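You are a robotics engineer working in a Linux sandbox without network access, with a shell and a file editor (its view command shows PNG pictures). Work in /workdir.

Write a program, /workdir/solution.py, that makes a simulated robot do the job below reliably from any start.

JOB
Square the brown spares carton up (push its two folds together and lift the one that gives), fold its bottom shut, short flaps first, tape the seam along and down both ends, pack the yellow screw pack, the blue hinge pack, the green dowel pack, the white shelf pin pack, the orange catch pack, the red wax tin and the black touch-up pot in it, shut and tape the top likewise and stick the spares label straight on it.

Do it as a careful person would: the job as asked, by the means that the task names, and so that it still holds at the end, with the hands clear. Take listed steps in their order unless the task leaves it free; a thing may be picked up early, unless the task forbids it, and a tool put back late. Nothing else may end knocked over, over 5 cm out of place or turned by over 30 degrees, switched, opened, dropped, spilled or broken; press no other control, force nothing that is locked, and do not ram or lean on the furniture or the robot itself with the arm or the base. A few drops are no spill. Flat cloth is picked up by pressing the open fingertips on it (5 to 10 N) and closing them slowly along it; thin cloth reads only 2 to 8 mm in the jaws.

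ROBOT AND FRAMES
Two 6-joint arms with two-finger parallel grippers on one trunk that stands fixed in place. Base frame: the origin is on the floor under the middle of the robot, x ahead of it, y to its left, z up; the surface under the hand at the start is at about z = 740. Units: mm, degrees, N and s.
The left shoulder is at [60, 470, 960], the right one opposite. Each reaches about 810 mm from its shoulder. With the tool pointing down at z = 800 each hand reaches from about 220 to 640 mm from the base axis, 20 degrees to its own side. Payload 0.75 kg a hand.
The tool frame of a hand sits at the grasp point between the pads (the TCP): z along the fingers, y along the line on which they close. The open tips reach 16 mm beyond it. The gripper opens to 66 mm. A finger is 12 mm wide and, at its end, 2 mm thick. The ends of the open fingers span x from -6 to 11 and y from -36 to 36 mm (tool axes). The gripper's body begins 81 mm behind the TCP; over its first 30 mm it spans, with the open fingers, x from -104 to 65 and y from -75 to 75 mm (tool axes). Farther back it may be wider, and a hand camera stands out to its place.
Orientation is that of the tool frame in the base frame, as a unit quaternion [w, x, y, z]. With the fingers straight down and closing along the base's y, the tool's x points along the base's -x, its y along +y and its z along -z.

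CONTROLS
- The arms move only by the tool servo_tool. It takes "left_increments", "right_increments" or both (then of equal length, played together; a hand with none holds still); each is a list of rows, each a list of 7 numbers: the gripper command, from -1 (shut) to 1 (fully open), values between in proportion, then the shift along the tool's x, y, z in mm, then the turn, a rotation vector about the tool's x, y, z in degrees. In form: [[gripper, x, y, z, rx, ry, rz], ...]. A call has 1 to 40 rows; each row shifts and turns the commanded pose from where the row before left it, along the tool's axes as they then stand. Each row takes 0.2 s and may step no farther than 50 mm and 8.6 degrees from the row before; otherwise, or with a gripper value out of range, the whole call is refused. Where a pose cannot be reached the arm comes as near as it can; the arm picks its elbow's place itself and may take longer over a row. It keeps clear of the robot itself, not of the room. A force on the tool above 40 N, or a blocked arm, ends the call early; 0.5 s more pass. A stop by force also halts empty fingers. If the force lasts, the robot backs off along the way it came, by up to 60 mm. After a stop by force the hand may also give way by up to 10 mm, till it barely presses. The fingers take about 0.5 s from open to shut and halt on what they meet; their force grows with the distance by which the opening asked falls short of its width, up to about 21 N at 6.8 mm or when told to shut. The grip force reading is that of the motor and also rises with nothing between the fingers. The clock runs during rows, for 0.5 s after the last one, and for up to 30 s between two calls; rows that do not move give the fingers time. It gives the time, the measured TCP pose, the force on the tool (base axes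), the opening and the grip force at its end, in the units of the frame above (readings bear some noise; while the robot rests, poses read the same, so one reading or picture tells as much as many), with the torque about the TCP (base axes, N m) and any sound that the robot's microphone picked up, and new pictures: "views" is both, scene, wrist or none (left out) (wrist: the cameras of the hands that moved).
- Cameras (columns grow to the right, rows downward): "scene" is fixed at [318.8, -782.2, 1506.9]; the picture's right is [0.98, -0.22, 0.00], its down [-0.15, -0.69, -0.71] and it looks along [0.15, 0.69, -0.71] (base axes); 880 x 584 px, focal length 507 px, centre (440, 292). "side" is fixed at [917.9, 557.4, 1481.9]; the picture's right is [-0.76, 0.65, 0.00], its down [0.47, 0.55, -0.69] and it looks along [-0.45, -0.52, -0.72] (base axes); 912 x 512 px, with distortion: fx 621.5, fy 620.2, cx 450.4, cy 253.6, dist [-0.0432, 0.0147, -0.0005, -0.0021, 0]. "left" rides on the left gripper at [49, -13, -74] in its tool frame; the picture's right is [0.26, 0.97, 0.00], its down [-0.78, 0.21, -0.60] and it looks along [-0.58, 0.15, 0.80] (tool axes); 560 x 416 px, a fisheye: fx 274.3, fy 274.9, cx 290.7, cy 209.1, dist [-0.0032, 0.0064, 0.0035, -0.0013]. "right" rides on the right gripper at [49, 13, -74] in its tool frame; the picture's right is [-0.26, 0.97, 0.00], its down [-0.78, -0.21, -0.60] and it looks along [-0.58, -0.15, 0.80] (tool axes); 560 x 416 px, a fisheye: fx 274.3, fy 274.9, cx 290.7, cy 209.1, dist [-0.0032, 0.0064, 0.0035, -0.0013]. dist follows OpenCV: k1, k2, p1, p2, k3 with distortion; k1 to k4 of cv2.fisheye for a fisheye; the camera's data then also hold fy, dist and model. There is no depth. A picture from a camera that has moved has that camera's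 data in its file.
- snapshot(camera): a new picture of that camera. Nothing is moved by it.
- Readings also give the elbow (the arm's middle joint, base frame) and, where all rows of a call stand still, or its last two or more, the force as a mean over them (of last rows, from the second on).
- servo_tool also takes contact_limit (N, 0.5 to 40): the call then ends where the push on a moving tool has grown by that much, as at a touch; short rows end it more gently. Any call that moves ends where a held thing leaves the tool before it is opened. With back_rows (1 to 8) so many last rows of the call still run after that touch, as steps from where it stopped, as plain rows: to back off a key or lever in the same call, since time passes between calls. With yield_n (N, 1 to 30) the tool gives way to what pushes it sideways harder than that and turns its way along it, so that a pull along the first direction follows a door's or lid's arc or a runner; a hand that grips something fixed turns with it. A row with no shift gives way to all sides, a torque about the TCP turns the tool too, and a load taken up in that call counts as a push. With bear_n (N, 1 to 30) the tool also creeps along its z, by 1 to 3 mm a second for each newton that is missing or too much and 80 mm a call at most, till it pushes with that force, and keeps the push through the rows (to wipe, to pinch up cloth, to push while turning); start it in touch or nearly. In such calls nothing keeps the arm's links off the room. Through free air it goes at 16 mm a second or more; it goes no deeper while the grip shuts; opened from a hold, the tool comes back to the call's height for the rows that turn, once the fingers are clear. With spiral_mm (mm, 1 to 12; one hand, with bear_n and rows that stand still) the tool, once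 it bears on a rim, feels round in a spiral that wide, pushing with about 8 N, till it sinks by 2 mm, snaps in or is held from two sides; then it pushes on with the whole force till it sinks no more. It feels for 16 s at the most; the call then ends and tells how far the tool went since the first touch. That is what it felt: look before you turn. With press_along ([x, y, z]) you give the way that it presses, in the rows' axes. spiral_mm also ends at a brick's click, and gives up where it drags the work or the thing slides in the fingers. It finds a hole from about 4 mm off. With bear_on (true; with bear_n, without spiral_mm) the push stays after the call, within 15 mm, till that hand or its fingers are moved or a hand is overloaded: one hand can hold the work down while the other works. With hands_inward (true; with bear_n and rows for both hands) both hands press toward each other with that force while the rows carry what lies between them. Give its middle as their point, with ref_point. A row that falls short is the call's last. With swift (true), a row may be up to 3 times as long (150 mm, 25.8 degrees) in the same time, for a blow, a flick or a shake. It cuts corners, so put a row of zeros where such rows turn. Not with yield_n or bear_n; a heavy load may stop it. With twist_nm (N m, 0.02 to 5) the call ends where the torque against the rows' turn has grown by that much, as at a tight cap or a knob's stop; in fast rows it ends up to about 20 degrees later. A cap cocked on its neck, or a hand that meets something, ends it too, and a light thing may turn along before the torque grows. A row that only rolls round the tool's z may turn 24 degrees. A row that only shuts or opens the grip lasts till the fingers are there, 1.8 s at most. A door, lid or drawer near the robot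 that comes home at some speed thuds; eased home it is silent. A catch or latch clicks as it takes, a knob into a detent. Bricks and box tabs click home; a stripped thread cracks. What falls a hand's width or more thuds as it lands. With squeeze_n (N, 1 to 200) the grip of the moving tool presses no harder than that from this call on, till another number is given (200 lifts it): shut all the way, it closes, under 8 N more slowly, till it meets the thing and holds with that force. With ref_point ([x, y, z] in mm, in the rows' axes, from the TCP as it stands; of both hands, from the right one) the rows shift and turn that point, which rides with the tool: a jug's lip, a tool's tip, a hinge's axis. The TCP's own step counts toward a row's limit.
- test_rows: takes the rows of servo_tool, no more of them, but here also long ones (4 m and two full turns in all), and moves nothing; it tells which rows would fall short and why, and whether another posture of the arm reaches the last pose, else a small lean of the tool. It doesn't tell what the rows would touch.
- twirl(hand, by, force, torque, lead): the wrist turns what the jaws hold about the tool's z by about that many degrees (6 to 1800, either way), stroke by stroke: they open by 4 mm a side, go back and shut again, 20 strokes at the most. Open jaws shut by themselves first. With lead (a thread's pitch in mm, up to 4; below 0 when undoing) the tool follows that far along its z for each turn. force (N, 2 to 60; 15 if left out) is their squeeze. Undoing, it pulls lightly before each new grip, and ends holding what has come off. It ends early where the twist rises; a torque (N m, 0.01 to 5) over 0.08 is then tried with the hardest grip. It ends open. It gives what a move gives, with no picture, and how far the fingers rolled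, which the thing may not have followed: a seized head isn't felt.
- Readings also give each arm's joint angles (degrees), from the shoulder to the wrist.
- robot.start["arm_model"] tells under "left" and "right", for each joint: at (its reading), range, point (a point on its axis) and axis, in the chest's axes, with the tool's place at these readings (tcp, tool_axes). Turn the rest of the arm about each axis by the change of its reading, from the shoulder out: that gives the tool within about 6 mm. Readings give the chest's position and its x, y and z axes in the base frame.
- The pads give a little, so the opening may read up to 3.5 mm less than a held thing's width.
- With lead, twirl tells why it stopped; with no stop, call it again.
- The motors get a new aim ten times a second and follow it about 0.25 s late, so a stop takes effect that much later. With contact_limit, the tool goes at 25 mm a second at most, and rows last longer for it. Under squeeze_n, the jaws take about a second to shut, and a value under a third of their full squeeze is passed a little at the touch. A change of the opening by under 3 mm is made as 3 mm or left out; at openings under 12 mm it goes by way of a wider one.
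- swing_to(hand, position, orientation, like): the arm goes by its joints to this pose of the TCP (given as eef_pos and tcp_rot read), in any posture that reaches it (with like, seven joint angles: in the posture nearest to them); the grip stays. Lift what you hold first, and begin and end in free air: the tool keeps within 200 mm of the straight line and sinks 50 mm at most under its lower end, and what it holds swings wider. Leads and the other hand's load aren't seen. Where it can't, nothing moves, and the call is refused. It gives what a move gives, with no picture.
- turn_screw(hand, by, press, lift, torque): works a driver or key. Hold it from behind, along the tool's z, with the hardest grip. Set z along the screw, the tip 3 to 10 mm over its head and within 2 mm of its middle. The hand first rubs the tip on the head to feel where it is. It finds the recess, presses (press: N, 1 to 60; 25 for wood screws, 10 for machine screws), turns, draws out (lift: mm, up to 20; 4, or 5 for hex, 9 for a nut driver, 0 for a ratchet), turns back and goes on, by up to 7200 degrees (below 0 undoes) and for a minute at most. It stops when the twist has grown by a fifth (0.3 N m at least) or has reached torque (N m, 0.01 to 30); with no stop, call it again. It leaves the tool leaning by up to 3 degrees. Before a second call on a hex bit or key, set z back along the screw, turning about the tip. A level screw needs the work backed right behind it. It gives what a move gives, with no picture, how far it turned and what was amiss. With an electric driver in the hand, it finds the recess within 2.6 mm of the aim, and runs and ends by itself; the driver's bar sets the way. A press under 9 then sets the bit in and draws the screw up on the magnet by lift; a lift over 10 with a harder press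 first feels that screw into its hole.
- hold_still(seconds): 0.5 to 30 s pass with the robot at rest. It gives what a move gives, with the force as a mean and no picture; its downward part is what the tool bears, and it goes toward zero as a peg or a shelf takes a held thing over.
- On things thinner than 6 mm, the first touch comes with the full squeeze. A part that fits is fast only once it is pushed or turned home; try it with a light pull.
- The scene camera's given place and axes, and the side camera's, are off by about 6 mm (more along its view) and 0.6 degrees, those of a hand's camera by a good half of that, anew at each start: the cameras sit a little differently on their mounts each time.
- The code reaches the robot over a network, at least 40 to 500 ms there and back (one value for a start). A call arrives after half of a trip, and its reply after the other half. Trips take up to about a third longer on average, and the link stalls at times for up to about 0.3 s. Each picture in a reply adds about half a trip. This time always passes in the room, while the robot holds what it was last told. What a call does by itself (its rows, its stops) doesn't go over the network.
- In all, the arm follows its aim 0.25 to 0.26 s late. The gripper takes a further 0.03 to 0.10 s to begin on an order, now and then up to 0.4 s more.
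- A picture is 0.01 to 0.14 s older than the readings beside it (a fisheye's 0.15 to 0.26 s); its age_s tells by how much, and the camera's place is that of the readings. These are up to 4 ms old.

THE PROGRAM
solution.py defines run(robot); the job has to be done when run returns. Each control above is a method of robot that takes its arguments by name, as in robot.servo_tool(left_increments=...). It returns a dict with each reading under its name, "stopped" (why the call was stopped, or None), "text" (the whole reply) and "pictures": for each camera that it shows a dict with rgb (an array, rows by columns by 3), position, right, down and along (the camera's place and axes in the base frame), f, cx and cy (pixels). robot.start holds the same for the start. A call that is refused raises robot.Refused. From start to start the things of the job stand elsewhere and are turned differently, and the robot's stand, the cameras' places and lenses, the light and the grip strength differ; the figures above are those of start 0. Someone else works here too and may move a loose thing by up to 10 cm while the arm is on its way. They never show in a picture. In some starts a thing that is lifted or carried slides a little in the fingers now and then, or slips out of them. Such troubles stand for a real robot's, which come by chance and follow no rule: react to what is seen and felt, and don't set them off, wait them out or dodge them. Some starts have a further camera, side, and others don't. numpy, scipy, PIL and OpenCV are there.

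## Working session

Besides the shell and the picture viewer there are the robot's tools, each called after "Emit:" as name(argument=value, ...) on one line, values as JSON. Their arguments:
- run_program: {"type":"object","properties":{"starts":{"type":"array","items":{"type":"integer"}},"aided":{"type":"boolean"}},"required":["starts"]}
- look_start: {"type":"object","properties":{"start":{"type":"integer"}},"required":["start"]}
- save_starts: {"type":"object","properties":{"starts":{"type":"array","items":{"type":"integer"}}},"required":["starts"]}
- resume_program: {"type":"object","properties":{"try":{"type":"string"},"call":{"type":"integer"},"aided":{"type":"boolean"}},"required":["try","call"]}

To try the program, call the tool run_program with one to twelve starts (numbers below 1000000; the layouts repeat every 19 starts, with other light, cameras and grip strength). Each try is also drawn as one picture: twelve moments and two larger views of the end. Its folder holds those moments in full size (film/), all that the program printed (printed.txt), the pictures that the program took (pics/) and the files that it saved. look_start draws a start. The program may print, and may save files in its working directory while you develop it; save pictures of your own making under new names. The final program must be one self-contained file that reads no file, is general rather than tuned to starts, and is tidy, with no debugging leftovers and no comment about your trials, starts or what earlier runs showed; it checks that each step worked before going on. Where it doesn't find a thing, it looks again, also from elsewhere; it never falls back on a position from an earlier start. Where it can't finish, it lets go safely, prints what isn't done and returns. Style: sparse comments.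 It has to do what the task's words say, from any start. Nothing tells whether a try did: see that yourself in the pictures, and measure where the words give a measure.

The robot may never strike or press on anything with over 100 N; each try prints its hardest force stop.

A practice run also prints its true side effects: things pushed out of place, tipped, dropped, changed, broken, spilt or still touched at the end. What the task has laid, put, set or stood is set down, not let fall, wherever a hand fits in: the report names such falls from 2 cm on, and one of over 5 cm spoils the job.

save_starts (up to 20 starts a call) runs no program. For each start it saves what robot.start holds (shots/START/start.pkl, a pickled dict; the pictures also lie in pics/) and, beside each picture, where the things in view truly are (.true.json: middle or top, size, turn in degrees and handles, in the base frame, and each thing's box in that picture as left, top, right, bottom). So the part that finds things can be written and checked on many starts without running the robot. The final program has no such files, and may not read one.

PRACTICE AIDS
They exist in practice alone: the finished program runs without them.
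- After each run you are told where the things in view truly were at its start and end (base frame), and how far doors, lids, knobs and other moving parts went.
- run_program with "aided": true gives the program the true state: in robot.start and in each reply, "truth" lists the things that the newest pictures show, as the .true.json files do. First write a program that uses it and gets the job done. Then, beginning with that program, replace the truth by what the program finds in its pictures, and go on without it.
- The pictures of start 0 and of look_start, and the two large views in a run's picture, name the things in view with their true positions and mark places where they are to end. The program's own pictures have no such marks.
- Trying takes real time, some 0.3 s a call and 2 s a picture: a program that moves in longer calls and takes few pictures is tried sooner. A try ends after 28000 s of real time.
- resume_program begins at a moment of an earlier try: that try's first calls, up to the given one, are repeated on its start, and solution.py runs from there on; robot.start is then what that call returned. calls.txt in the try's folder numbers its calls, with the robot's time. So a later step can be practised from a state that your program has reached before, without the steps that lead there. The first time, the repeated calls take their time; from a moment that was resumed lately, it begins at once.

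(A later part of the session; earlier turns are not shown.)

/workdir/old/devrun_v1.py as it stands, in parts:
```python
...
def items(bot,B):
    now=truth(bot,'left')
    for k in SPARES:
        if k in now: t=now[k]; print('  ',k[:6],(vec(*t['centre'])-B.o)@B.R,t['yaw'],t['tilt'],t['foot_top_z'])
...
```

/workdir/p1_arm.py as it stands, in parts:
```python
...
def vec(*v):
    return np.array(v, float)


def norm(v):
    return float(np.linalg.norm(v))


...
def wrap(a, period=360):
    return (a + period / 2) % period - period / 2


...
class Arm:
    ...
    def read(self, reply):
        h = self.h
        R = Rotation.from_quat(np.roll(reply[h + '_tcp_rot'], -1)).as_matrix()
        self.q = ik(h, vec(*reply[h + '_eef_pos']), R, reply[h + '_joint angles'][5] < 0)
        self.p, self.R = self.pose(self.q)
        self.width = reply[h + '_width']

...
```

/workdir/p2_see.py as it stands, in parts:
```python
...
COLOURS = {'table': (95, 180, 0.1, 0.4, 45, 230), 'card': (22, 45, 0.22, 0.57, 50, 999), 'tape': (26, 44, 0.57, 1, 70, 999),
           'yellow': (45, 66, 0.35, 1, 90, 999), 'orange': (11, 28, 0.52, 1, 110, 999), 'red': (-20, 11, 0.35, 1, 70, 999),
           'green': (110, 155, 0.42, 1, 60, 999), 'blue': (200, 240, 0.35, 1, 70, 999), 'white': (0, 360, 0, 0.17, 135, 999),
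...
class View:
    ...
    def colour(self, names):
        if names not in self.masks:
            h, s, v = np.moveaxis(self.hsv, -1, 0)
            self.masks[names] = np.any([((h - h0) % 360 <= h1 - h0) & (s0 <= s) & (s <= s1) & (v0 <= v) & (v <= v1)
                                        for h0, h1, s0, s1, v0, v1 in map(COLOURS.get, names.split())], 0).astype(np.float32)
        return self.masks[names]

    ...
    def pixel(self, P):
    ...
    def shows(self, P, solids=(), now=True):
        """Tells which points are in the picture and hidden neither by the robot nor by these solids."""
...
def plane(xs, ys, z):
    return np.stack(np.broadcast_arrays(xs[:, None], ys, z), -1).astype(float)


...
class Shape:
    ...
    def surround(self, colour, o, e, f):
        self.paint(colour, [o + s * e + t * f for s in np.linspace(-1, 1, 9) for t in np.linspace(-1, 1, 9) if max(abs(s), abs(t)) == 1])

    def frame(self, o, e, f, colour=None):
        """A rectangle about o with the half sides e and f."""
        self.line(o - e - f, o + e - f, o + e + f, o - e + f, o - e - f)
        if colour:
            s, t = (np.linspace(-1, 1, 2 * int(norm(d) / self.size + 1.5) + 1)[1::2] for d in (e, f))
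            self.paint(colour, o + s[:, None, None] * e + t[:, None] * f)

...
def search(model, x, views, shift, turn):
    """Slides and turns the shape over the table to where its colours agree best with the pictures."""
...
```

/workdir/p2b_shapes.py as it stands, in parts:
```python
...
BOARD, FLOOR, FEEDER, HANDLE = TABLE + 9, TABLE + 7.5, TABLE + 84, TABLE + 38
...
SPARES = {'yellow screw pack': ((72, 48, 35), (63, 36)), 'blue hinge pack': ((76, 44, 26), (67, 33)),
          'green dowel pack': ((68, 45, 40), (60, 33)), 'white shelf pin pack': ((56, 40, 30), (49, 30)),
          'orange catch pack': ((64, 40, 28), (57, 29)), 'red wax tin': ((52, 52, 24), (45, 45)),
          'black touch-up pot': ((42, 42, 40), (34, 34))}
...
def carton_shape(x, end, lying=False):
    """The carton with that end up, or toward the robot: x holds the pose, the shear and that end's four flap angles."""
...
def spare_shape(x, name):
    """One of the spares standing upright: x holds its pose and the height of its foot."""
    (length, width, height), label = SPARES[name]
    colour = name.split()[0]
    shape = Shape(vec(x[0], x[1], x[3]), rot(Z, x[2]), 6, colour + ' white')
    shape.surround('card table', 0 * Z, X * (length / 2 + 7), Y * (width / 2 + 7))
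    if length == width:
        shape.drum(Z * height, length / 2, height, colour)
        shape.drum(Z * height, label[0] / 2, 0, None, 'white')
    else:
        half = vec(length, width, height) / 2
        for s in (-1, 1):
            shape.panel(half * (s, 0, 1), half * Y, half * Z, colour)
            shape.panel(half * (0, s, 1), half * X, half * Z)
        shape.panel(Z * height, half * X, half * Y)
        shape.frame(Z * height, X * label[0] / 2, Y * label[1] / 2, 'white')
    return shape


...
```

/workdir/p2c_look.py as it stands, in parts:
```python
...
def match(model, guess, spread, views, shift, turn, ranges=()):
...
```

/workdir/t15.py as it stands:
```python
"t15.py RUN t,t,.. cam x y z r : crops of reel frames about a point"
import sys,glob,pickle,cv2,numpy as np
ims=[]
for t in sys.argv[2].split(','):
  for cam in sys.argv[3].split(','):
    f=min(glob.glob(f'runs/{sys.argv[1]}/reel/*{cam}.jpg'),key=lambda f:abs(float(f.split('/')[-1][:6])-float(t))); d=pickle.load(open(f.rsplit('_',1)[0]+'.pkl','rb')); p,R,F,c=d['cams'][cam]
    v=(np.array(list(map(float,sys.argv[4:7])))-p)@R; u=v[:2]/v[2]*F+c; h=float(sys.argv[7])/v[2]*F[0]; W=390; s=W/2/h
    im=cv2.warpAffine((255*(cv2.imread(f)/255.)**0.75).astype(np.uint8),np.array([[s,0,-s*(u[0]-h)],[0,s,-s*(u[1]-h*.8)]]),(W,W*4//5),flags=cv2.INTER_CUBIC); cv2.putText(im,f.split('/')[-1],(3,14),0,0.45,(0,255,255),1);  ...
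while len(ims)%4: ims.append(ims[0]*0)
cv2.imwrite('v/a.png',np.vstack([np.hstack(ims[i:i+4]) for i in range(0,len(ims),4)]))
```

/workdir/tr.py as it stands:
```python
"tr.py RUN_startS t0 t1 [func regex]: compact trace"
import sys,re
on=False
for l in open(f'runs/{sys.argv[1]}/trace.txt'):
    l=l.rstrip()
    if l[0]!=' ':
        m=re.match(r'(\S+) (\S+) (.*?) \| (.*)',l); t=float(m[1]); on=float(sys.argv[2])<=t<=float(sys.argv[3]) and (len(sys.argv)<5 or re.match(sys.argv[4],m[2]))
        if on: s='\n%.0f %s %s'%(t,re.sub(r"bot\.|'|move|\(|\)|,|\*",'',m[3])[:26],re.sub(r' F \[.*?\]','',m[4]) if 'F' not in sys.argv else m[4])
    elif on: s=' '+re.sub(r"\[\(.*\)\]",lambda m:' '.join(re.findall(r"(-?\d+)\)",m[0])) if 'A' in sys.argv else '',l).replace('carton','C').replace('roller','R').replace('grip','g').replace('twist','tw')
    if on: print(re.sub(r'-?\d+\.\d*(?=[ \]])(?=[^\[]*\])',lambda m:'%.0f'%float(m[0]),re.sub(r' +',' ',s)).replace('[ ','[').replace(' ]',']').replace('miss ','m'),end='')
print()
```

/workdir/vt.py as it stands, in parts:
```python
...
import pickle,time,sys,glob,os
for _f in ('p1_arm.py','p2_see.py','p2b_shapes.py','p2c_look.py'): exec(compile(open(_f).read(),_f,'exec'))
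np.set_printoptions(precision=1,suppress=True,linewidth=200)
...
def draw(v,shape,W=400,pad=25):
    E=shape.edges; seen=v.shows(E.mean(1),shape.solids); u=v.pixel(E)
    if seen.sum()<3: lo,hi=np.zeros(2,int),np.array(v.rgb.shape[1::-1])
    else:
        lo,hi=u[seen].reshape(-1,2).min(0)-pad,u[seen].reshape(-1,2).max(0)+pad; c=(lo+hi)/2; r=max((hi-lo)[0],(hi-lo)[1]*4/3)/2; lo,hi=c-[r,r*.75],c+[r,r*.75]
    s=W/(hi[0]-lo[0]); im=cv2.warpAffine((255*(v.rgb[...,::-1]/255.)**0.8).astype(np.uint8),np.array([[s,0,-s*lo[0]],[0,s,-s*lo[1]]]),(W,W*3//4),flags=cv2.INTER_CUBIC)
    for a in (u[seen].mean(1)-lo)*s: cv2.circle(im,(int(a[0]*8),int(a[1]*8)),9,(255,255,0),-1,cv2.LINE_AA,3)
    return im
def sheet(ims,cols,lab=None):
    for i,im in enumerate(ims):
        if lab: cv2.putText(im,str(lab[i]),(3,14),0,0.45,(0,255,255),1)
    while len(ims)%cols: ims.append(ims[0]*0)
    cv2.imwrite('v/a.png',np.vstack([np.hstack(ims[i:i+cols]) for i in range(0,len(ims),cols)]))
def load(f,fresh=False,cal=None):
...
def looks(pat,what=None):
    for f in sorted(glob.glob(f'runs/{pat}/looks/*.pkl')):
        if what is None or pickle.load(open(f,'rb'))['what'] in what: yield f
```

View /workdir/v/a.png

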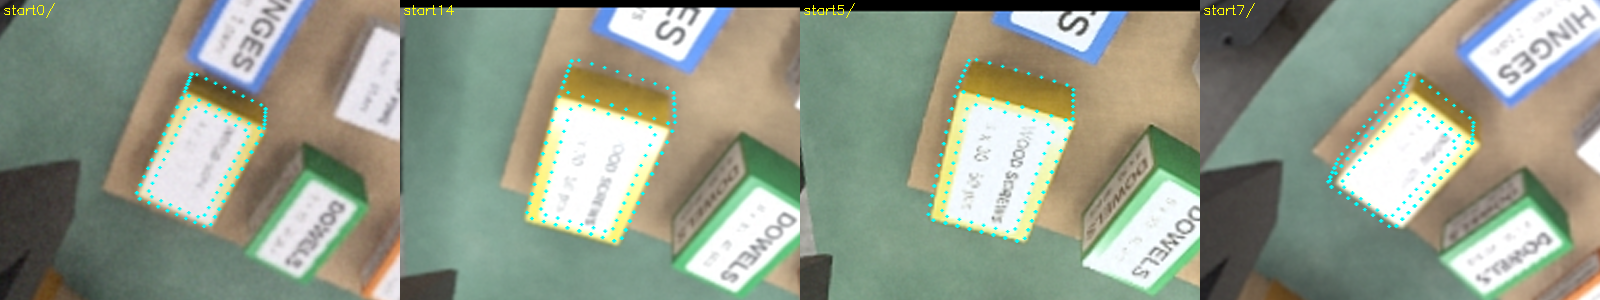

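```bash
cd /workdir; export OMP_NUM_THREADS=1; python - <<'E'
import re
s=open('p2_see.py').read()
s=s.replace("'yellow': (45, 66, 0.35, 1, 90, 999)","'yellow': (38, 66, 0.48, 1, 55, 999)")
open('p2_see.py','w').write(s)
s=open('p2b_shapes.py').read()
s=s.replace("""        shape.frame(Z * height, X * label[0] / 2, Y * label[1] / 2, 'white')
""","""        shape.frame(Z * height, X * label[0] / 2, Y * label[1] / 2, 'white')
        shape.surround(colour, Z * height, X * (label[0] + length) / 4, Y * (label[1] + width) / 4)
""")
open('p2b_shapes.py','w').write(s)
E
cat > t17.py <<'E'
exec(open('vt.py').read())
I=lambda x:np.round(x).astype(int).tolist()
for f in looks(sys.argv[1],['spares']):
    bot,views,d=load(f)
    for vs in (views,[v for v in views if v.name=='left']):
      out=[]
      for w in SPARES:
        x,ag=search(lambda x: spare_shape(x, w), (440, 320, -90, BOARD), vs, 250, 90 * ('pack' in w)); t=d['truth'][w]; out.append('%s %s %.2f'%(w[:3],I([*x[:2]-t['centre'][:2],wrap(x[2]-t['yaw'],180)*('pack' in w)]),ag))
      print(f[9:16],*out)
for f in looks(sys.argv[1],list(SPARES)):
    bot,views,d=load(f); w=d['what']; m=lambda x:spare_shape(x,w); t=d['truth'][w]; tr=vec(*t['centre'][:2],-90+wrap(t['yaw']+90,180)*('pack' in w),749)
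    print(f[9:16],w[:6],[(I(x-tr),'%.2f %.2f'%(a,s)) for x,a,s in (match(m,tr+(5,5,4*('pack' in w),dz),(6,6,8*('pack' in w),sz),views,24,6) for dz,sz in((0,0),(0,5),(9,5),(9,0)))])
E
python t17.py '064_start*'
```

```text
start0/ yel [3, -2, 6] 0.69 blu [2, 0, -2] 0.74 gre [0, -1, 0] 0.66 whi [1, 1, -2] 0.89 ora [-1, 3, 2] 0.76 red [3, 0, 0] 0.81 bla [2, 1, 0] 0.83
start0/ yel [3, -2, 6] 0.71 blu [2, 0, -2] 0.74 gre [0, 2, 0] 0.68 whi [1, 1, -2] 0.88 ora [-1, 3, 2] 0.77 red [3, 0, 0] 0.81 bla [2, 1, 0] 0.82
start14 yel [0, -4, 2] 0.84 blu [-2, -3, 0] 0.75 gre [-1, -1, 2] 0.61 whi [0, -2, 0] 0.88 ora [0, -1, 0] 0.71 red [1, -3, 0] 0.82 bla [0, -5, 0] 0.66
start14 yel [0, -4, 2] 0.84 blu [-2, -3, 0] 0.74 gre [-1, -1, 2] 0.61 whi [0, -2, 0] 0.88 ora [0, -1, 0] 0.71 red [1, -3, 0] 0.82 bla [0, -5, 0] 0.60
start5/ yel [2, 3, 2] 0.64 blu [1, -2, 0] 0.68 gre [1, 1, 2] 0.71 whi [1, 1, 4] 0.92 ora [0, 1, 4] 0.70 red [3, -1, 0] 0.83 bla [0, 0, 0] 0.84
start5/ yel [2, 3, 2] 0.62 blu [1, -2, 0] 0.66 gre [1, 1, 2] 0.69 whi [1, 1, 4] 0.91 ora [0, 1, -1] 0.70 red [3, -1, 0] 0.82 bla [0, 0, 0] 0.83
start7/ yel [2, 4, -4] 0.76 blu [2, 3, -2] 0.70 gre [3, 4, 0] 0.64 whi [3, 3, -2] 0.91 ora [3, 4, -2] 0.74 red [6, 3, 0] 0.82 bla [7, 2, 0] 0.81
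start7/ yel [2, 4, -4] 0.81 blu [2, 3, -2] 0.71 gre [3, 4, 0] 0.68 whi [3, 3, -2] 0.92 ora [3, 4, -2] 0.74 red [6, 3, 0] 0.82 bla [4, 2, 0] 0.79
start0/ yellow [([0, 1, 0, 0], '0.65 0.58'), ([0, 1, 0, -1], '0.65 0.56'), ([-1, 4, 0, 6], '0.66 0.50'), ([-2, 5, 0, 9], '0.66 0.47')]
start14 yellow [([-1, -3, 1, 0], '0.80 0.68'), ([-1, -3, 1, 0], '0.80 0.71'), ([-1, -2, 1, 2], '0.82 0.62'), ([0, 2, 0, 9], '0.82 0.34')]
start14 blue h [([0, -2, 1, 0], '0.83 0.87'), ([0, -2, 0, -2], '0.83 0.87'), ([0, -2, 1, -1], '0.79 0.87'), ([0, 0, 0, 9], '0.79 0.51')]
start14 green  [([0, -3, 1, 0], '0.78 0.68'), ([0, -4, 1, -2], '0.78 0.70'), ([0, -3, 1, 0], '0.77 0.70'), ([2, 2, -1, 9], '0.77 0.35')]
start14 white  [([0, -3, 1, 0], '0.93 0.60'), ([0, -3, 1, 1], '0.93 0.60'), ([0, -3, 1, 3], '0.87 0.60'), ([1, -2, 1, 9], '0.87 0.47')]
start14 orange [([0, -2, 0, 0], '0.87 0.84'), ([0, -1, 0, 1], '0.87 0.84'), ([-1, 1, 0, 3], '0.86 0.76'), ([0, 5, -1, 9], '0.86 0.60')]
start14 red wa [([0, -4, 0, 0], '0.87 0.70'), ([0, -8, 0, -7], '0.87 0.89'), ([0, -2, 0, 3], '0.78 0.68'), ([0, 2, 0, 9], '0.78 0.58')]
start14 black  [([0, -3, 0, 0], '0.86 0.58'), ([0, -5, 0, -4], '0.86 0.59'), ([0, 0, 0, 6], '0.82 0.54'), ([-1, 2, 0, 9], '0.82 0.47')]
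start5/ yellow [([1, 0, 0, 0], '0.78 0.62'), ([1, -1, 0, -3], '0.78 0.60'), ([1, 0, 0, 0], '0.79 0.63'), ([2, 5, 0, 9], '0.79 0.35')]
start5/ blue h [([2, -1, 0, 0], '0.92 0.84'), ([2, -1, 0, -1], '0.92 0.85'), ([2, -1, 0, 0], '0.88 0.85'), ([2, -2, 2, 9], '0.88 0.49')]
start5/ green  [([1, -1, 0, 0], '0.82 0.76'), ([1, -2, 0, -2], '0.82 0.76'), ([1, -1, 0, 0], '0.78 0.76'), ([2, 4, -2, 9], '0.78 0.43')]
start5/ white  [([2, 0, 0, 0], '0.95 0.61'), ([2, 0, 0, 1], '0.95 0.61'), ([2, 0, 0, 3], '0.90 0.60'), ([2, -1, 0, 9], '0.90 0.47')]
start7/ yellow [([3, 4, 0, 0], '0.73 0.56'), ([3, 4, 0, 0], '0.73 0.56'), ([2, 6, 0, 5], '0.72 0.51'), ([1, 7, 0, 9], '0.72 0.43')]
```

```bash
cd /workdir; for s in 0 3 5 7 9; do echo == $s; grep -h 'carton \[' runs/064_start$s/printed.txt | cut -c1-110; done
```

```text
== 0
 266 carton [495, 59, -90, 93, 1, -5, 0, -5] e [3, 1, 0, 0, -1, -5, 2, -3] 0.85 0.47
 308 carton [369, 0, -90, 90, 3, 2, 4, -1] e [1, 2, 0, 0, 2, 1, 5, 0] 0.96 0.52
 364 carton [371, 0, -89, 89, 84, 84, 89, -1] e [0, 1, 0, 1, -2, -1, 90, 0] 0.91 0.55
 400 carton [359, -137, -29, 89, 85, 84, 100, 0] e [1, -1, -1, 1, -1, -1, 101, -1] 0.83 0.53
 457 carton [365, -130, -31, 89, 89, 88, 88, 88] e [-1, 1, 0, 1, -1, -2, -3, -3] 0.88 0.61
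 670 carton [364, -134, -32, 90, 88, 89, 80, 78] e [1, -1, -1, 1, -2, -1, -10, -12] 0.84 0.51 ['rip', 'rip', '
 706 carton [310, 1, -92, 90, 88, 92, 99, 87] e [-1, 0, 0, 1, -2, 2, 9, -3] 0.90 0.44
 748 carton [482, 1, -89, 89, 1, -1, 1, 0] e [0, 1, 0, 0, 0, -1, 1, 0] 0.97 0.42
 794 carton [359, -29, -90, 91, 1, 2, 5, -1] e [-1, -4, 0, 2, 0, 2, 4, -1] 0.94 0.56
 833 carton [361, -29, -91, 92, -48, -49, 3, 0] e [1, -3, 0, 2, 0, 0, 1, 0] 0.94 0.55
 862 carton [359, -32, -93, 91, -48, -49, -52, -50] e [0, -3, 0, 2, 0, 1, -53, 1] 0.94 0.61
== 3
 269 carton [482, 50, -93, 94, 1, 1, 1, 0] e [1, -5, 0, 1, 1, 1, 1, 0] 0.76 0.54
 313 carton [366, 2, -91, 89, 2, -1, -2, 1] e [0, 0, -1, -1, 2, -1, -2, 1] 0.94 0.62
 368 carton [366, 2, -91, 89, 84, 84, -2, 1] e [0, -2, -1, -1, -1, -1, -2, 1] 0.90 0.64
 406 carton [357, -136, -29, 90, 85, 85, -2, 1] e [-1, -1, 0, 1, 0, -1, -1, 0] 0.80 0.65
 465 carton [370, -139, -34, 98, 87, 80, 91, 90] e [8, -6, -1, 10, -3, -10, 1, -1] 0.85 0.44
== 5
 255 carton [494, 56, -91, 93, 1, -1, 1, -1] e [3, 0, 0, 0, 1, -1, 1, -1] 0.95 0.46
 296 carton [368, -1, -90, 88, 1, 3, -2, 0] e [2, -1, 0, -2, 1, 3, -2, 0] 0.97 0.62
 352 carton [368, -2, -90, 89, 84, 84, -2, 1] e [1, -1, 0, -1, -1, -1, -2, 1] 0.91 0.64
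 386 carton [358, -134, -29, 90, 85, 84, 1, 0] e [2, -1, 0, 1, -1, -1, 1, 1] 0.82 0.64
 445 carton [360, -129, -33, 92, 86, 90, 90, 87] e [1, 0, -1, 3, -4, 0, 0, -3] 0.86 0.67
 651 carton [359, -130, -32, 91, 88, 90, 78, 74] e [2, -2, 0, 1, -2, 0, -13, -16] 0.82 0.56 ['rip', 'rip', 'ri
 686 carton [455, -1, -93, 89, 79, 81, 85, 71] e [2, -2, 0, -1, -11, -9, -5, -20] 0.93 0.57
 727 carton [480, -5, -89, 91, -1, 2, 3, -1] e [1, -4, 0, 1, -1, 2, 3, 0] 0.97 0.58
 773 carton [362, -28, -90, 87, 0, 2, 0, 1] e [2, -1, 0, -3, -1, 2, -2, 1] 0.94 0.58
 812 carton [362, -29, -90, 89, -49, -48, 3, 0] e [2, -2, 0, -1, -1, 2, 2, 1] 0.96 0.60
 840 carton [359, -30, -92, 90, -48, -48, -51, -53] e [1, -2, 0, -1, 0, 1, -52, 0] 0.95 0.67
== 7
 224 carton [495, 48, -90, 60, 0, 1, 2, -2] e [3, 4, 0, 1, 0, 1, 2, -2] 0.88 0.52
 264 carton [417, -2, -90, 89, 4, -1, 2, -1] e [2, 5, 0, -1, 3, 0, 1, -1] 0.96 0.67
 317 carton [418, -2, -90, 89, 84, 84, 89, 0] e [3, 4, 0, 0, -2, -1, 88, 0] 0.90 0.65
 351 carton [390, -117, -33, 91, 84, 84, 1, -1] e [2, 4, 0, 1, -1, -1, 1, -2] 0.78 0.60
 406 carton [389, -116, -34, 92, 92, 91, 88, 88] e [1, 4, -1, 2, 2, 1, -2, -3] 0.85 0.66
 603 carton [390, -115, -34, 92, 83, 96, 65, 74] e [3, 4, -1, 1, -7, 6, -25, -17] 0.79 0.59 ['rip', 'rip', 'ri
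 637 carton [454, 0, -90, 90, 88, 58, 86, 85] e [3, 3, 0, 0, -2, -32, -4, -5] 0.97 0.61
 676 carton [485, 0, -89, 89, 5, 0, 8, -4] e [2, 4, 0, -2, 5, 0, 8, -4] 0.96 0.62
 718 carton [416, -26, -90, 88, 2, -1, 4, -1] e [2, 8, -1, -2, 3, -1, 3, -2] 0.97 0.69
 756 carton [417, -25, -89, 89, -48, -47, 3, -1] e [2, 5, 0, -1, 1, 1, 2, -2] 0.96 0.75
 783 carton [414, -27, -92, 89, -48, -47, -50, -48] e [2, 6, -1, -1, 1, 1, -51, 2] 0.97 0.74
== 9
 202 carton [486, 47, -91, 3, -3, 8, 3, -2] e [1, 0, 0, 1, -3, 8, 3, -2] 0.89 0.60
```

```bash
cd /workdir; export OMP_NUM_THREADS=1; for s in 9 7 14; do echo; echo == $s; python tr.py 064_start$s 150 235 square_up A | cut -c1-200; done; python t15.py 064_start9 169,173,177,180.5 side,scene 480 -130 760 130
```

```text
== 9

165 go{left: ledge-148 60 righ l [322 22 813] m[-0 -2 1] w 0.0 | r [444 -223 837] m[2 1 -1] w 65.6 C [480 45 742] yaw -90 0 0 2 0 0
167 go{left: ledge-146 7 right l [324 21 761] m[-0 -2 2] w 0.0 | r [443 -223 768] m[1 2 1] w 65.6 C [480 45 742] yaw -90 0 2 0 0 0
169 go{left: ledge-146 7 right l [325 20 761] m[1 -3 1] w 0.0 | r [441 -225 766] m[-1 0 -1] w 65.6 C [480 45 742] yaw -90 0 2 0 0 0
170 go{left: ledge-146 7 right l [324 22 760] m[0 -1 0] w 0.0 | r [443 -224 766] m[1 1 -1] w 65.6 C [480 45 742] yaw -90 0 2 0 0 0
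171 go{left: ledge-146 7 right l [326 23 760] m[1 0 0] w 0.0 | r [442 -225 765] m[-0 -0 -2] w 65.6 C [480 45 742] yaw -90 0 2 0 0 0
174 left ledge-131 6.5 ledge-1 l [343 26 754] m[-2 2 -2] w 0.0 C [486 46 742] yaw -92 0 0 2 0 0
181 right fork284 3.5 14 fork2 r [449 -196 854] m[-0 -1 -3] w 65.6 C [486 46 742] yaw -92 0 0 2 0 0
185 right maparc steps138 62 8 r [454 -205 772] m[5 3 8] w 65.6
187 left ledge-134 4 ledge-146 l [333 28 758] m[1 5 -6] w 0.0
190 go{left: ledge-150 35 righ l [281 51 986] m[1 -3 -4] w 0.0 | r [454 -258 876] m[5 -0 2] w 65.6

== 7

155 go{left: ledge-148 60 righ l [330 22 814] m[0 0 1] w 0.0 | r [450 -225 841] m[2 1 3] w 65.9 C [485 38 742] yaw -90 0 0 2 0 0
158 go{left: ledge-146 7 right l [331 20 763] m[-1 -2 3] w 0.0 | r [450 -225 768] m[2 2 1] w 65.9 C [485 38 742] yaw -90 0 2 0 0 0
160 go{left: ledge-146 7 right l [332 21 759] m[0 -1 -0] w 0.0 | r [445 -226 765] m[-2 1 -2] w 65.9 C [485 38 742] yaw -90 0 2 0 0 0
162 go{left: ledge-146 7 right r [445 -229 765] m[-2 -2 -2] w 65.9 C [485 38 742] yaw -90 0 2 0 0 0
164 go{left: ledge-146 7 right r [448 -229 766] m[0 -2 -1] w 65.9 C [485 38 742] yaw -90 0 2 0 0 0
168 left ledge-131 6.5 ledge-1 l [351 20 756] m[-1 -2 -0] w 0.0 C [490 37 742] yaw -91 0 0 2 0 0
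175 right fork284 3.5 14 fork2 r [463 -207 854] m[7 -10 -3] w 65.9 C [491 40 742] yaw -90 0 0 28 0 0
188 right maparc steps32 138 8 r [458 44 904] m[2 6 14] w 65.1 C [492 42 742] yaw -89 1 0 134 0
211 right maparc steps138 62 8 r [462 -151 927] m[7 -2 8] w 65.5 C [492 42 742] yaw -89 0 60 0 0 0
214 left ledge-134 4 ledge-146 l [340 23 758] m[1 2 -6] w 0.0 C [491 43 742] yaw -89 0 60 0 0 0
218 go{left: ledge-150 35 righ l [281 50 988] m[1 -2 -2] w 0.0 | r [456 -198 1029] m[1 0 0] w 65.9 C [492 44 742] yaw -90 0 0 60 0

== 14

169 go{left: ledge-148 60 righ l [321 65 813] m[-1 0 0] w 0.0 | r [444 -182 839] m[2 1 0] w 65.8 C [480 88 742] yaw -90 0 0 2 0 0
172 go{left: ledge-146 7 right l [324 62 762] m[-1 -2 3] w 0.0 | r [444 -183 768] m[2 1 1] w 65.8 C [480 88 742] yaw -90 0 2 0 0 0
173 go{left: ledge-146 7 right l [326 63 759] m[1 -1 -1] w 0.0 | r [444 -183 768] m[2 1 1] w 65.8 C [480 88 742] yaw -90 0 2 0 0 0
175 go{left: ledge-146 7 right l [326 63 759] m[2 -1 -0] w 0.0 | r [442 -184 765] m[-0 -0 -2] w 65.8 C [480 88 742] yaw -90 0 2 0 0 0
176 go{left: ledge-146 7 right l [326 65 758] m[1 0 -1] w 0.0 | r [440 -184 764] m[-2 -1 -3] w 65.8 C [480 88 742] yaw -90 0 2 0 0 0
179 left ledge-131 6.5 ledge-1 l [342 67 754] m[-3 2 -2] w 0.0 C [484 88 742] yaw -91 0 0 2 0 0
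186 right fork284 3.5 14 fork2 r [455 -159 853] m[4 -6 -4] w 65.9 C [485 92 742] yaw -90 0 0 29 0 0
197 right maparc steps32 138 8 r [454 81 895] m[5 -1 6] w 65.8 C [485 93 742] yaw -90 0 0 135 0
220 right maparc steps138 62 8 r [452 -103 916] m[2 1 -3] w 65.8 C [486 94 742] yaw -90 0 94 0 0 0
222 left ledge-134 4 ledge-146 l [330 68 762] m[-3 4 -2] w 0.0 C [486 94 742] yaw -90 0 94 0 0 0
226 go{left: ledge-150 35 righ l [279 93 990] m[-1 -2 0] w 0.0 | r [452 -154 1026] m[2 0 -3] w 65.8 C [486 94 742] yaw -90 0 0 0 94
```

View /workdir/v/a.png

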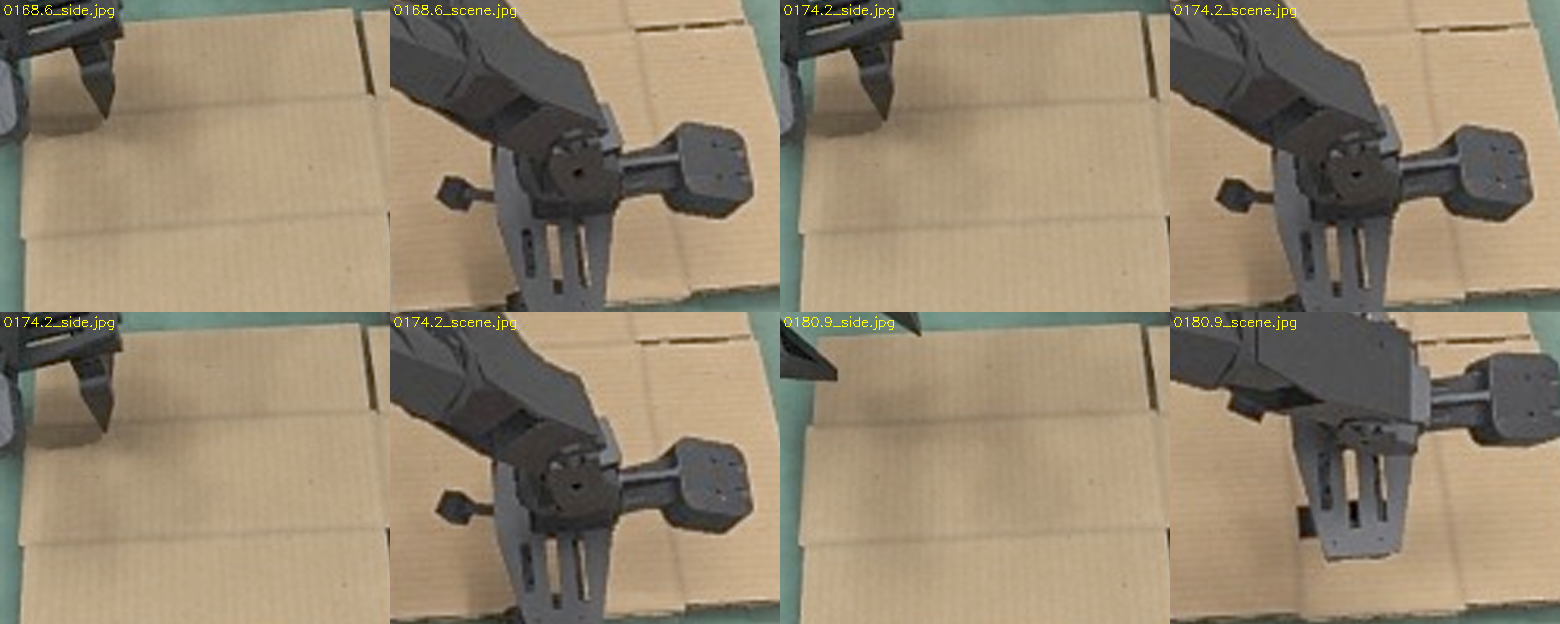

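```bash
cd /workdir; export OMP_NUM_THREADS=1; cat > t18.py <<'E'
"jumps of things between looks"
import glob,pickle,sys,numpy as np
for r in sorted(glob.glob('runs/'+sys.argv[1])):
    prev={}; out=[]
    for f in sorted(glob.glob(r+'/looks/*.pkl')):
        d=pickle.load(open(f,'rb'))
        for k,t in d['truth'].items():
            if 'centre' not in t or 'flap' in k or 'wall' in k or (k=='carton' and d['step'][0]>1): continue
            c=np.array(t['centre'])
            if k in prev and np.linalg.norm(c-prev[k])>16 and not(d['step'][0]>=11 and ('pack' in k or 'tin' in k or 'pot' in k) and c[1]<150): out.append('%s@%d:%s'%(k[:12],d['step'][0],(c-prev[k]).round().astype(int).tolist()))
            prev[k]=c
    print(r[5:],*out)
print(sorted(prev))
E
python t18.py '06[234]_start*'; grep -l "left the tool" runs/*/printed.txt runs/*/trace.txt runs/*/calls.txt 2>/dev/null; head -5 runs/064_start5/calls.txt; tail -8 runs/064_start5/calls.txt
```

```text
062_start0
062_start14 carton@1:[81, 43, 0] carton@1:[-118, 19, 0]
062_start2 carton@1:[91, 20, 0] green dowel @1:[-1, 18, 0] red carton t@6:[87, 133, 233] red carton t@6:[-31, 5, 3] red carton t@6:[-34, -7, -243]
062_start3 carton@1:[21, 32, 0] red carton t@6:[106, 147, 241] red carton t@6:[-38, 1, -4]
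062_start7 carton@1:[-466, 509, -730] green dowel @1:[18, 7, 0]
062_start9 carton@1:[66, 16, 0]
063_start0
063_start14 carton@1:[76, 42, 0] red carton t@6:[129, 126, 234] red carton t@6:[-33, 12, 0]
063_start3 carton@1:[25, 32, 0] carton@1:[-106, 145, 250]
063_start5 carton@1:[46, -16, 0]
063_start7 carton@1:[-94, 148, 247]
063_start9 carton@1:[68, 21, 0] carton@1:[-34, 22, 137]
064_start0 carton@1:[79, 35, 0] red carton t@6:[101, 133, 238] red carton t@6:[-22, 10, 59] red carton t@6:[-201, 120, 11] red carton t@9:[126, -264, -308]
064_start14 carton@1:[79, 46, 0] red carton t@6:[133, 130, 239] red carton t@6:[-22, 6, 62] red carton t@6:[-201, 124, 8] red carton t@9:[94, -264, -309] red carton t@15:[123, 141, 169] red carton t@15:[-18, 11, 45] red carton t@15:[-207, 106, 8] red carton t@15:[107, -259, -222] spares label@16:[-51, 408, 21]
064_start3 carton@1:[20, 33, 0] red carton t@6:[101, 114, 236] red carton t@6:[-19, 9, 66] red carton t@6:[-14, 4, -8]
064_start5 carton@1:[46, -18, 0] red carton t@6:[72, 133, 238] red carton t@6:[-22, 11, 60] red carton t@6:[-198, 124, 9] red carton t@8:[151, -270, -307]
064_start7 red carton t@6:[-3, 113, 237] red carton t@6:[-20, 8, 64] red carton t@6:[-194, 131, 12] red carton t@8:[226, -254, -313]
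064_start9 carton@1:[67, 22, 0]
['black touch-up pot', 'blue hinge pack', 'carton', 'green dowel pack', 'label feeder', 'orange catch pack', 'orange work shirt', 'red carton tape gun', 'red wax tin', 'spares board', 'spares label', 'tape gun board', 'white shelf pin pack', 'yellow screw pack']
runs/062_start2/printed.txt
runs/064_start5/printed.txt
runs/064_start5/trace.txt
1 0.9 s swing_to
2 2.0 s swing_to
3 7.2 s servo_tool
4 7.6 s snapshot
5 8.1 s snapshot
414 985.9 s servo_tool
415 987.1 s servo_tool
416 990.8 s servo_tool
417 993.7 s servo_tool
418 994.0 s snapshot
419 994.5 s snapshot
420 995.0 s snapshot
421 995.5 s snapshot
```

```bash
cd /workdir; tail -6 runs/062_start2/printed.txt | cut -c1-420; tail -4 runs/062_start2/trace.txt 2>/dev/null| cut -c1-250; python tr.py 064_start5 975 995 . F | cut -c1-250; python tr.py 064_start3 520 570 tape F | cut -c1-250
```

```text
 493 carton true [ 359.8 -106.1  -30.    88.2   90.    84.6   90.3   90.3] -guess [ 4.6 -2.6 -2. ]
MARK 5 long_flaps t=494
 500 tape gun true [ 361. -357.    3.] -guess [ 1.  -0.4  0. ]
 533 grip [-13.1   0.  -11.8] 27.7 true [-13.1 -11.8  27.7  -0.7] w 21.8
 538 grip [-13.2   0.  -12.5] 24.6 true [-13.2 -12.5  24.6   5.9] w 23.1
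FAILED 6 tape Stuck('stopped in row 10 (right hand): the held thing left the tool; the commanded pose is now the measured one') [('put_gun', "bot.move('right', *gun.way_to(B)[::-1], (way[0][0] + 80 * Z, rot(Z, -5"), ('move', 'self.go(*({h: w} for w in waypoints), **options)')] miss [-1.1  0.5  3.5] [0. 0. 0.]

979 withdrawbot post l [464 432 942] m[5 -3 2] F [-10, 0, -1] w 65.8
982 left p + 45 Z R settle=2 l [466 406 825] m[6 -1 2] F [2, 1, 4] w 65.8
983 left p + 45 Z R settle=2 l [459 406 820] m[-2 -2 -4] F [4, -1, 1] w 65.8
984 left p + 45 Z R settle=2 l [458 406 818] m[-3 -2 -5] F [9, -1, -3] w 65.8
986 left p R step=12 settle=1 l [460 406 780] m[-0 -2 2] F [1, 0, 3] w 65.8
987 left p R step=12 settle=1 l [461 406 779] m[1 -1 1] F [2, -1, 4] w 65.8
991 jaws[left] -1 squeeze_n=12 l [459 407 777] m[-1 -0 -1] F [-3, 0, 3] w 39.2
994 left p + 30 Z high over s l [464 407 876] m[0 0 0] F [0, 0, 1] w 15.9 stopped in row 6 (left hand): the held thing left the tool; the commanded pose is now the measured one

522 roll148 low 3 step=10 sett r [514 -223 1115] m[0 2 1] F [14, 5, 0] w 21.6 C [312 -205 876] yaw -33  R [147 -0 -57] g [-9 -0 -7] phi 36.5 tw -1.1
524 roll148 low 3 step=10 sett r [513 -223 1114] m[-0 1 0] F [14, 6, 1] w 21.6 C [312 -205 876] yaw -33  R [147 -4 -58] g [-9 1 -7] phi 36.8 tw -0.7
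528 rolla low 3 a low 3 -push r [498 -217 1117] m[2 -4 3] F [-9, -7, -10] w 22.3 C [312 -205 876] yaw -33  R [124 -12 -55] g [-10 1 -8] phi 36.0 tw 3.6
531 rolla low 3 -push r [498 -216 1115] m[5 -6 2] F [15, 2, 1] w 22.3 C [312 -205 876] yaw -33  R [125 -9 -57] g [-10 2 -8] phi 35.5 tw 4.5
534 rolla low 3 -push r [495 -214 1113] m[6 -5 -0] F [18, 1, 1] w 22.7 C [312 -205 876] yaw -33  R [126 -7 -60] g [-10 2 -8] phi 34.9 tw 5.6
537 rolla low + 10 3 -push 1 r [493 -212 1127] m[4 -4 4] F [-3, -6, -11] w 22.7 rip C [312 -205 876] yaw -33  R [126 -4 -46] g [-10 2 -8] phi 34.9 tw 6.0
540 rolla low + 20 4 -push 1 r [491 -209 1135] m[5 -3 1] F [10, -2, -5] w 22.7 C [312 -205 876] yaw -33  R [124 -5 -38] g [-10 1 -8] phi 35.2 tw 5.5
544 rolla -12 5 -push 1 r [486 -208 1163] m[3 -4 4] F [-6, -8, -12] w 22.7 rip C [312 -205 876] yaw -33  R [125 -6 -10] g [-10 2 -7] phi 35.2 tw 5.8
548 roll140 -10 5 r [500 -216 1165] m[0 -1 3] F [-11, -5, -12] w 21.6 C [312 -205 876] yaw -33  R [149 -1 -10] g [-11 0 -8] phi 34.2 tw 0.6
551 roll144 6 7 r [496 -211 1180] m[1 2 2] F [-4, -3, -11] w 21.6 C [312 -205 876] yaw -33  R [153 1 6] g [-11 1 -8] phi 34.1 tw 0.9
557 roll134 23 7 108 23 2 sett r [483 -202 1200] m[-1 2 4] F [-13, -5, -15] w 21.6 C [312 -205 876] yaw -33  R [113 -1 26] g [-11 1 -7] phi 34.8 tw 0.6
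560 roll134 23 7 108 23 2 sett r [485 -202 1196] m[1 1 -1] F [0, 2, -4] w 21.6 C [312 -205 876] yaw -33  R [112 2 22] g [-11 1 -8] phi 34.1 tw 0.6
564 roll108 14 0 108 14 0 0 -7 r [492 -210 1176] m[1 -1 -10] F [5, 1, 2] w 21.6 C [312 -205 876] yaw -33  R [124 -8 2] g [-12 1 -8] phi 33.9 tw 0.6
```

```bash
cd /workdir; export OMP_NUM_THREADS=1; cat > t19.py <<'E'
exec(open('vt.py').read())
I=lambda x:np.round(x).astype(int).tolist(); ims=[]; lab=[]
for f in looks(sys.argv[1],['carton']):
    bot,views,d=load(f)
    if d['step'][1]!='long_flaps' or d['true'] is None: continue
    end,lying=d['carton']; m=lambda x:carton_shape(x,end,lying); tr=d['true']; out=[]
    for vs in (views,[v for v in views if v.name!='side']):
      for sp in ((12,12,5,5,15,15,15,15),(12,12,5,1.5,0,0,3,3)):
        x,a,s=match(m,d['guess'],sp,vs,24,6); out.append('%s %.2f %.2f'%(I((x-tr)[:4]),a,s))
    print(f[5:16],I(d['guess']-tr)[:4],*out,sep=' | ')
    if '064_start3' in f or '064_start5' in f: ims+=[draw(v,m(tr),400,20) for v in sorted(views,key=lambda v:v.name)]
sheet(ims,4)
E
python t19.py '06[34]_start*'
```

```text
063_start14 | [-2, -6, 2, 1] | [0, -1, 0, 2] 0.89 0.71 | [0, -1, 0, 2] 0.89 0.70 | [0, 0, 1, 1] 0.88 0.65 | [0, 0, 1, 1] 0.88 0.68
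063_start5/ | [-1, -4, 0, -1] | [2, -2, 0, 0] 0.86 0.66 | [3, -2, 0, 0] 0.86 0.68 | [3, -2, 0, 0] 0.88 0.59 | [3, -2, 0, 0] 0.88 0.65
064_start0/ | [-8, -6, 2, 2] | [-1, 1, 0, 1] 0.88 0.61 | [-1, 0, 0, 2] 0.88 0.63 | [0, 1, -1, 3] 0.87 0.55 | [-1, 1, -1, 3] 0.87 0.63
064_start14 | [-4, -8, 2, 2] | [1, -2, 0, 1] 0.88 0.71 | [1, -2, 0, 1] 0.88 0.70 | [1, -1, 0, 1] 0.87 0.67 | [1, -1, 0, 1] 0.87 0.69
064_start14 | [8, -7, -1, 0] | [2, -2, 0, 1] 0.82 0.71 | [3, -2, 0, 1] 0.82 0.74 | [3, -2, 1, 1] 0.81 0.66 | [3, -2, 1, 1] 0.81 0.70
064_start3/ | [-5, -4, 4, 1] | [5, -4, 0, 6] 0.85 0.51 | [-1, 0, 0, 2] 0.85 0.67 | [1, -2, 0, 4] 0.85 0.59 | [2, -2, 0, 4] 0.85 0.56
064_start5/ | [-1, -5, 3, 1] | [1, 0, 0, 2] 0.86 0.69 | [1, 0, -1, 2] 0.86 0.67 | [1, 0, -1, 3] 0.87 0.65 | [1, 0, -1, 2] 0.87 0.66
064_start7/ | [2, 4, 0, 0] | [1, 4, -1, 2] 0.86 0.62 | [1, 4, -1, 2] 0.86 0.66 | [2, 4, -1, 2] 0.86 0.62 | [1, 4, -1, 2] 0.86 0.66
```

View /workdir/v/a.png

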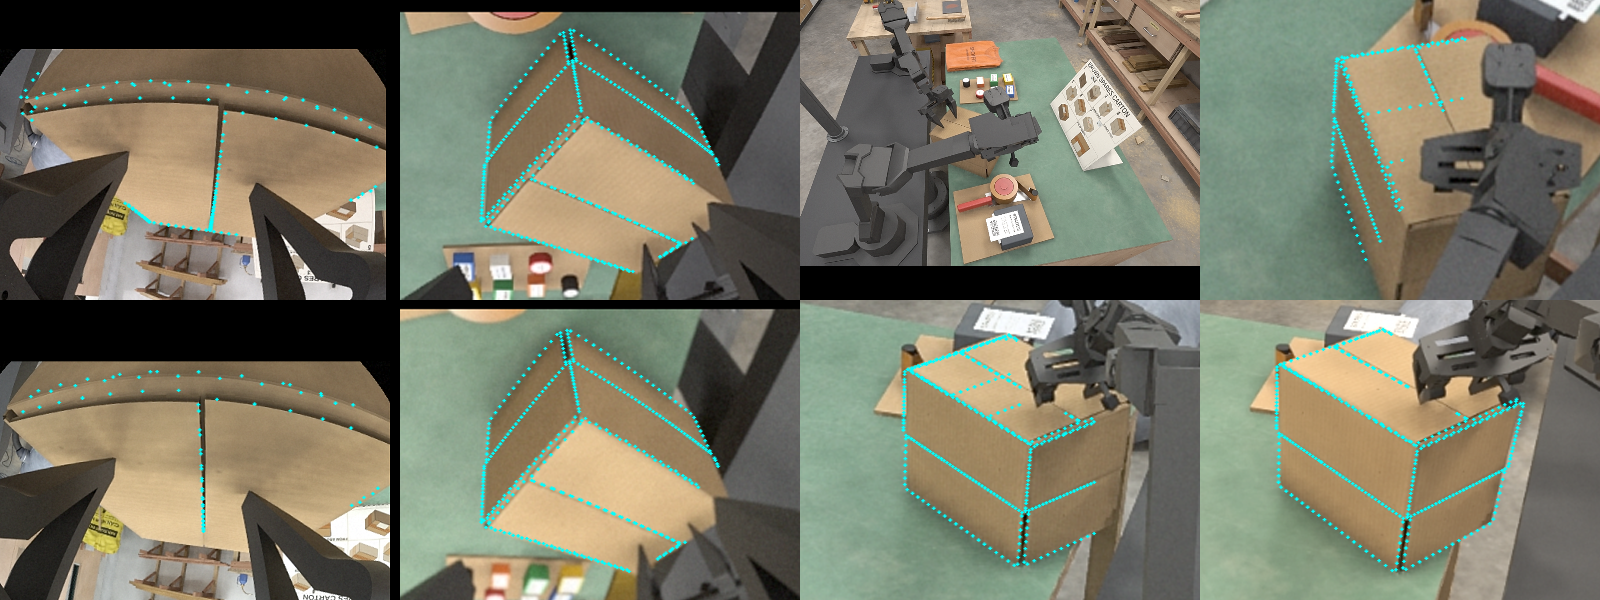

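```bash
cd /workdir; export OMP_NUM_THREADS=1; cat > t20.py <<'E'
exec(open('vt.py').read())
best=[]
for f in looks('06[34]_start*',['tour']):
    bot,views,d=load(f)
    for v in views:
        m=v.colour('white'); P=plane(np.arange(700,860,20),np.arange(-200,260,20),850); u=v.pixel(P); ok=v.shows(P)
        if ok.mean()>0.9: best.append((cv2.contourArea(cv2.convexHull(u.reshape(-1,2).astype(np.float32)))*cv2.Laplacian(v.rgb,cv2.CV_32F).std()**.2,f,v))
best.sort(key=lambda b:-b[0]); ims=[]
for _,f,v in best[:2]:
    u=v.pixel(plane(np.arange(680,900,20),np.arange(-230,290,20),860)).reshape(-1,2); c=(u.min(0)+u.max(0))/2; h=(u.max(0)-u.min(0)).max()/2; s=900/2/h
    ims.append(cv2.warpAffine(v.rgb[...,::-1],np.array([[s,0,-s*(c[0]-h)],[0,s,-s*(c[1]-h*.8)]]),(900,720),flags=cv2.INTER_CUBIC))
sheet(ims,2)
E
python t20.py
```

```text
(no output)
```

View /workdir/v/a.png

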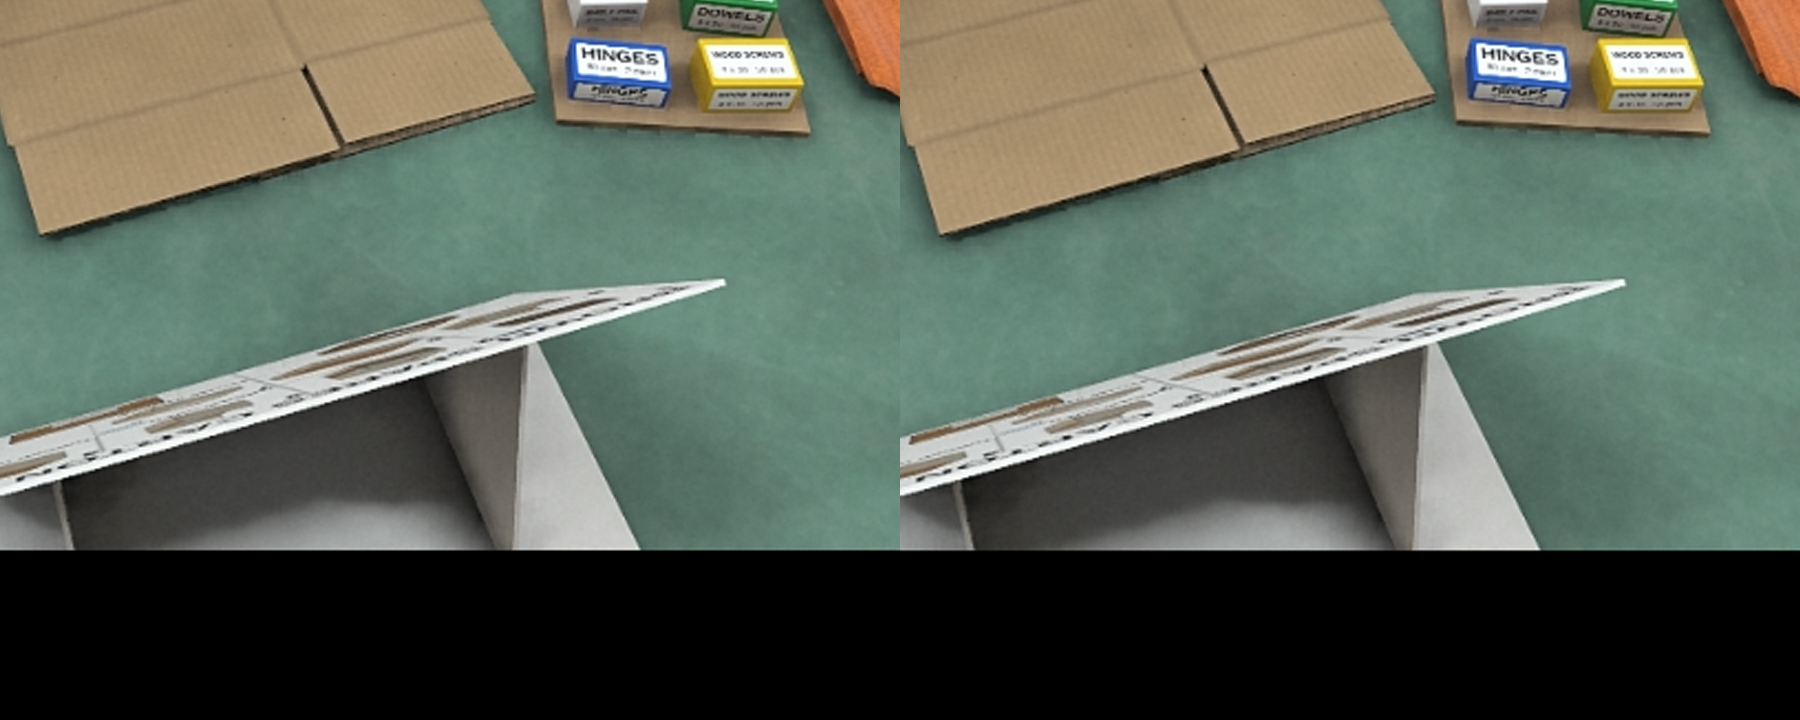

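```bash
cd /workdir; export OMP_NUM_THREADS=1; cat > t20.py <<'E'
exec(open('vt.py').read())
best=[]
for f in looks('06[34]_start*',['tour']):
    bot,views,d=load(f)
    for v in views:
        if v.name=='side': continue
        n,l,st,c=cv2.connectedComponentsWithStats(cv2.morphologyEx(v.colour('white').astype(np.uint8),cv2.MORPH_CLOSE,np.ones((7,7))))
        u=v.pixel(vec(770,30,860))
        if not v.shows(vec(770,30,860)[None])[0]: continue
        k=l[int(u[1]),int(u[0])]
        if k and st[k,0]>2 and st[k,1]>2 and st[k,0]+st[k,2]<v.rgb.shape[1]-2 and st[k,1]+st[k,3]<v.rgb.shape[0]-2: best.append((st[k,4],st[k],v))
best.sort(key=lambda b:-b[0]); ims=[]
for _,b,v in best[:2]:
    c=b[:2]+b[2:4]/2; h=b[2:4].max()/2; s=900/2/h
    ims.append(cv2.warpAffine(v.rgb[...,::-1],np.array([[s,0,-s*(c[0]-h)],[0,s,-s*(c[1]-h*.8)]]),(900,720),flags=cv2.INTER_CUBIC))
sheet(ims,2)
E
python t20.py; grep -h -i -A12 'sheet\|guide\|instruction' shots/0/pics/*scene.true.json | head -30
```

```text
(no output)
```

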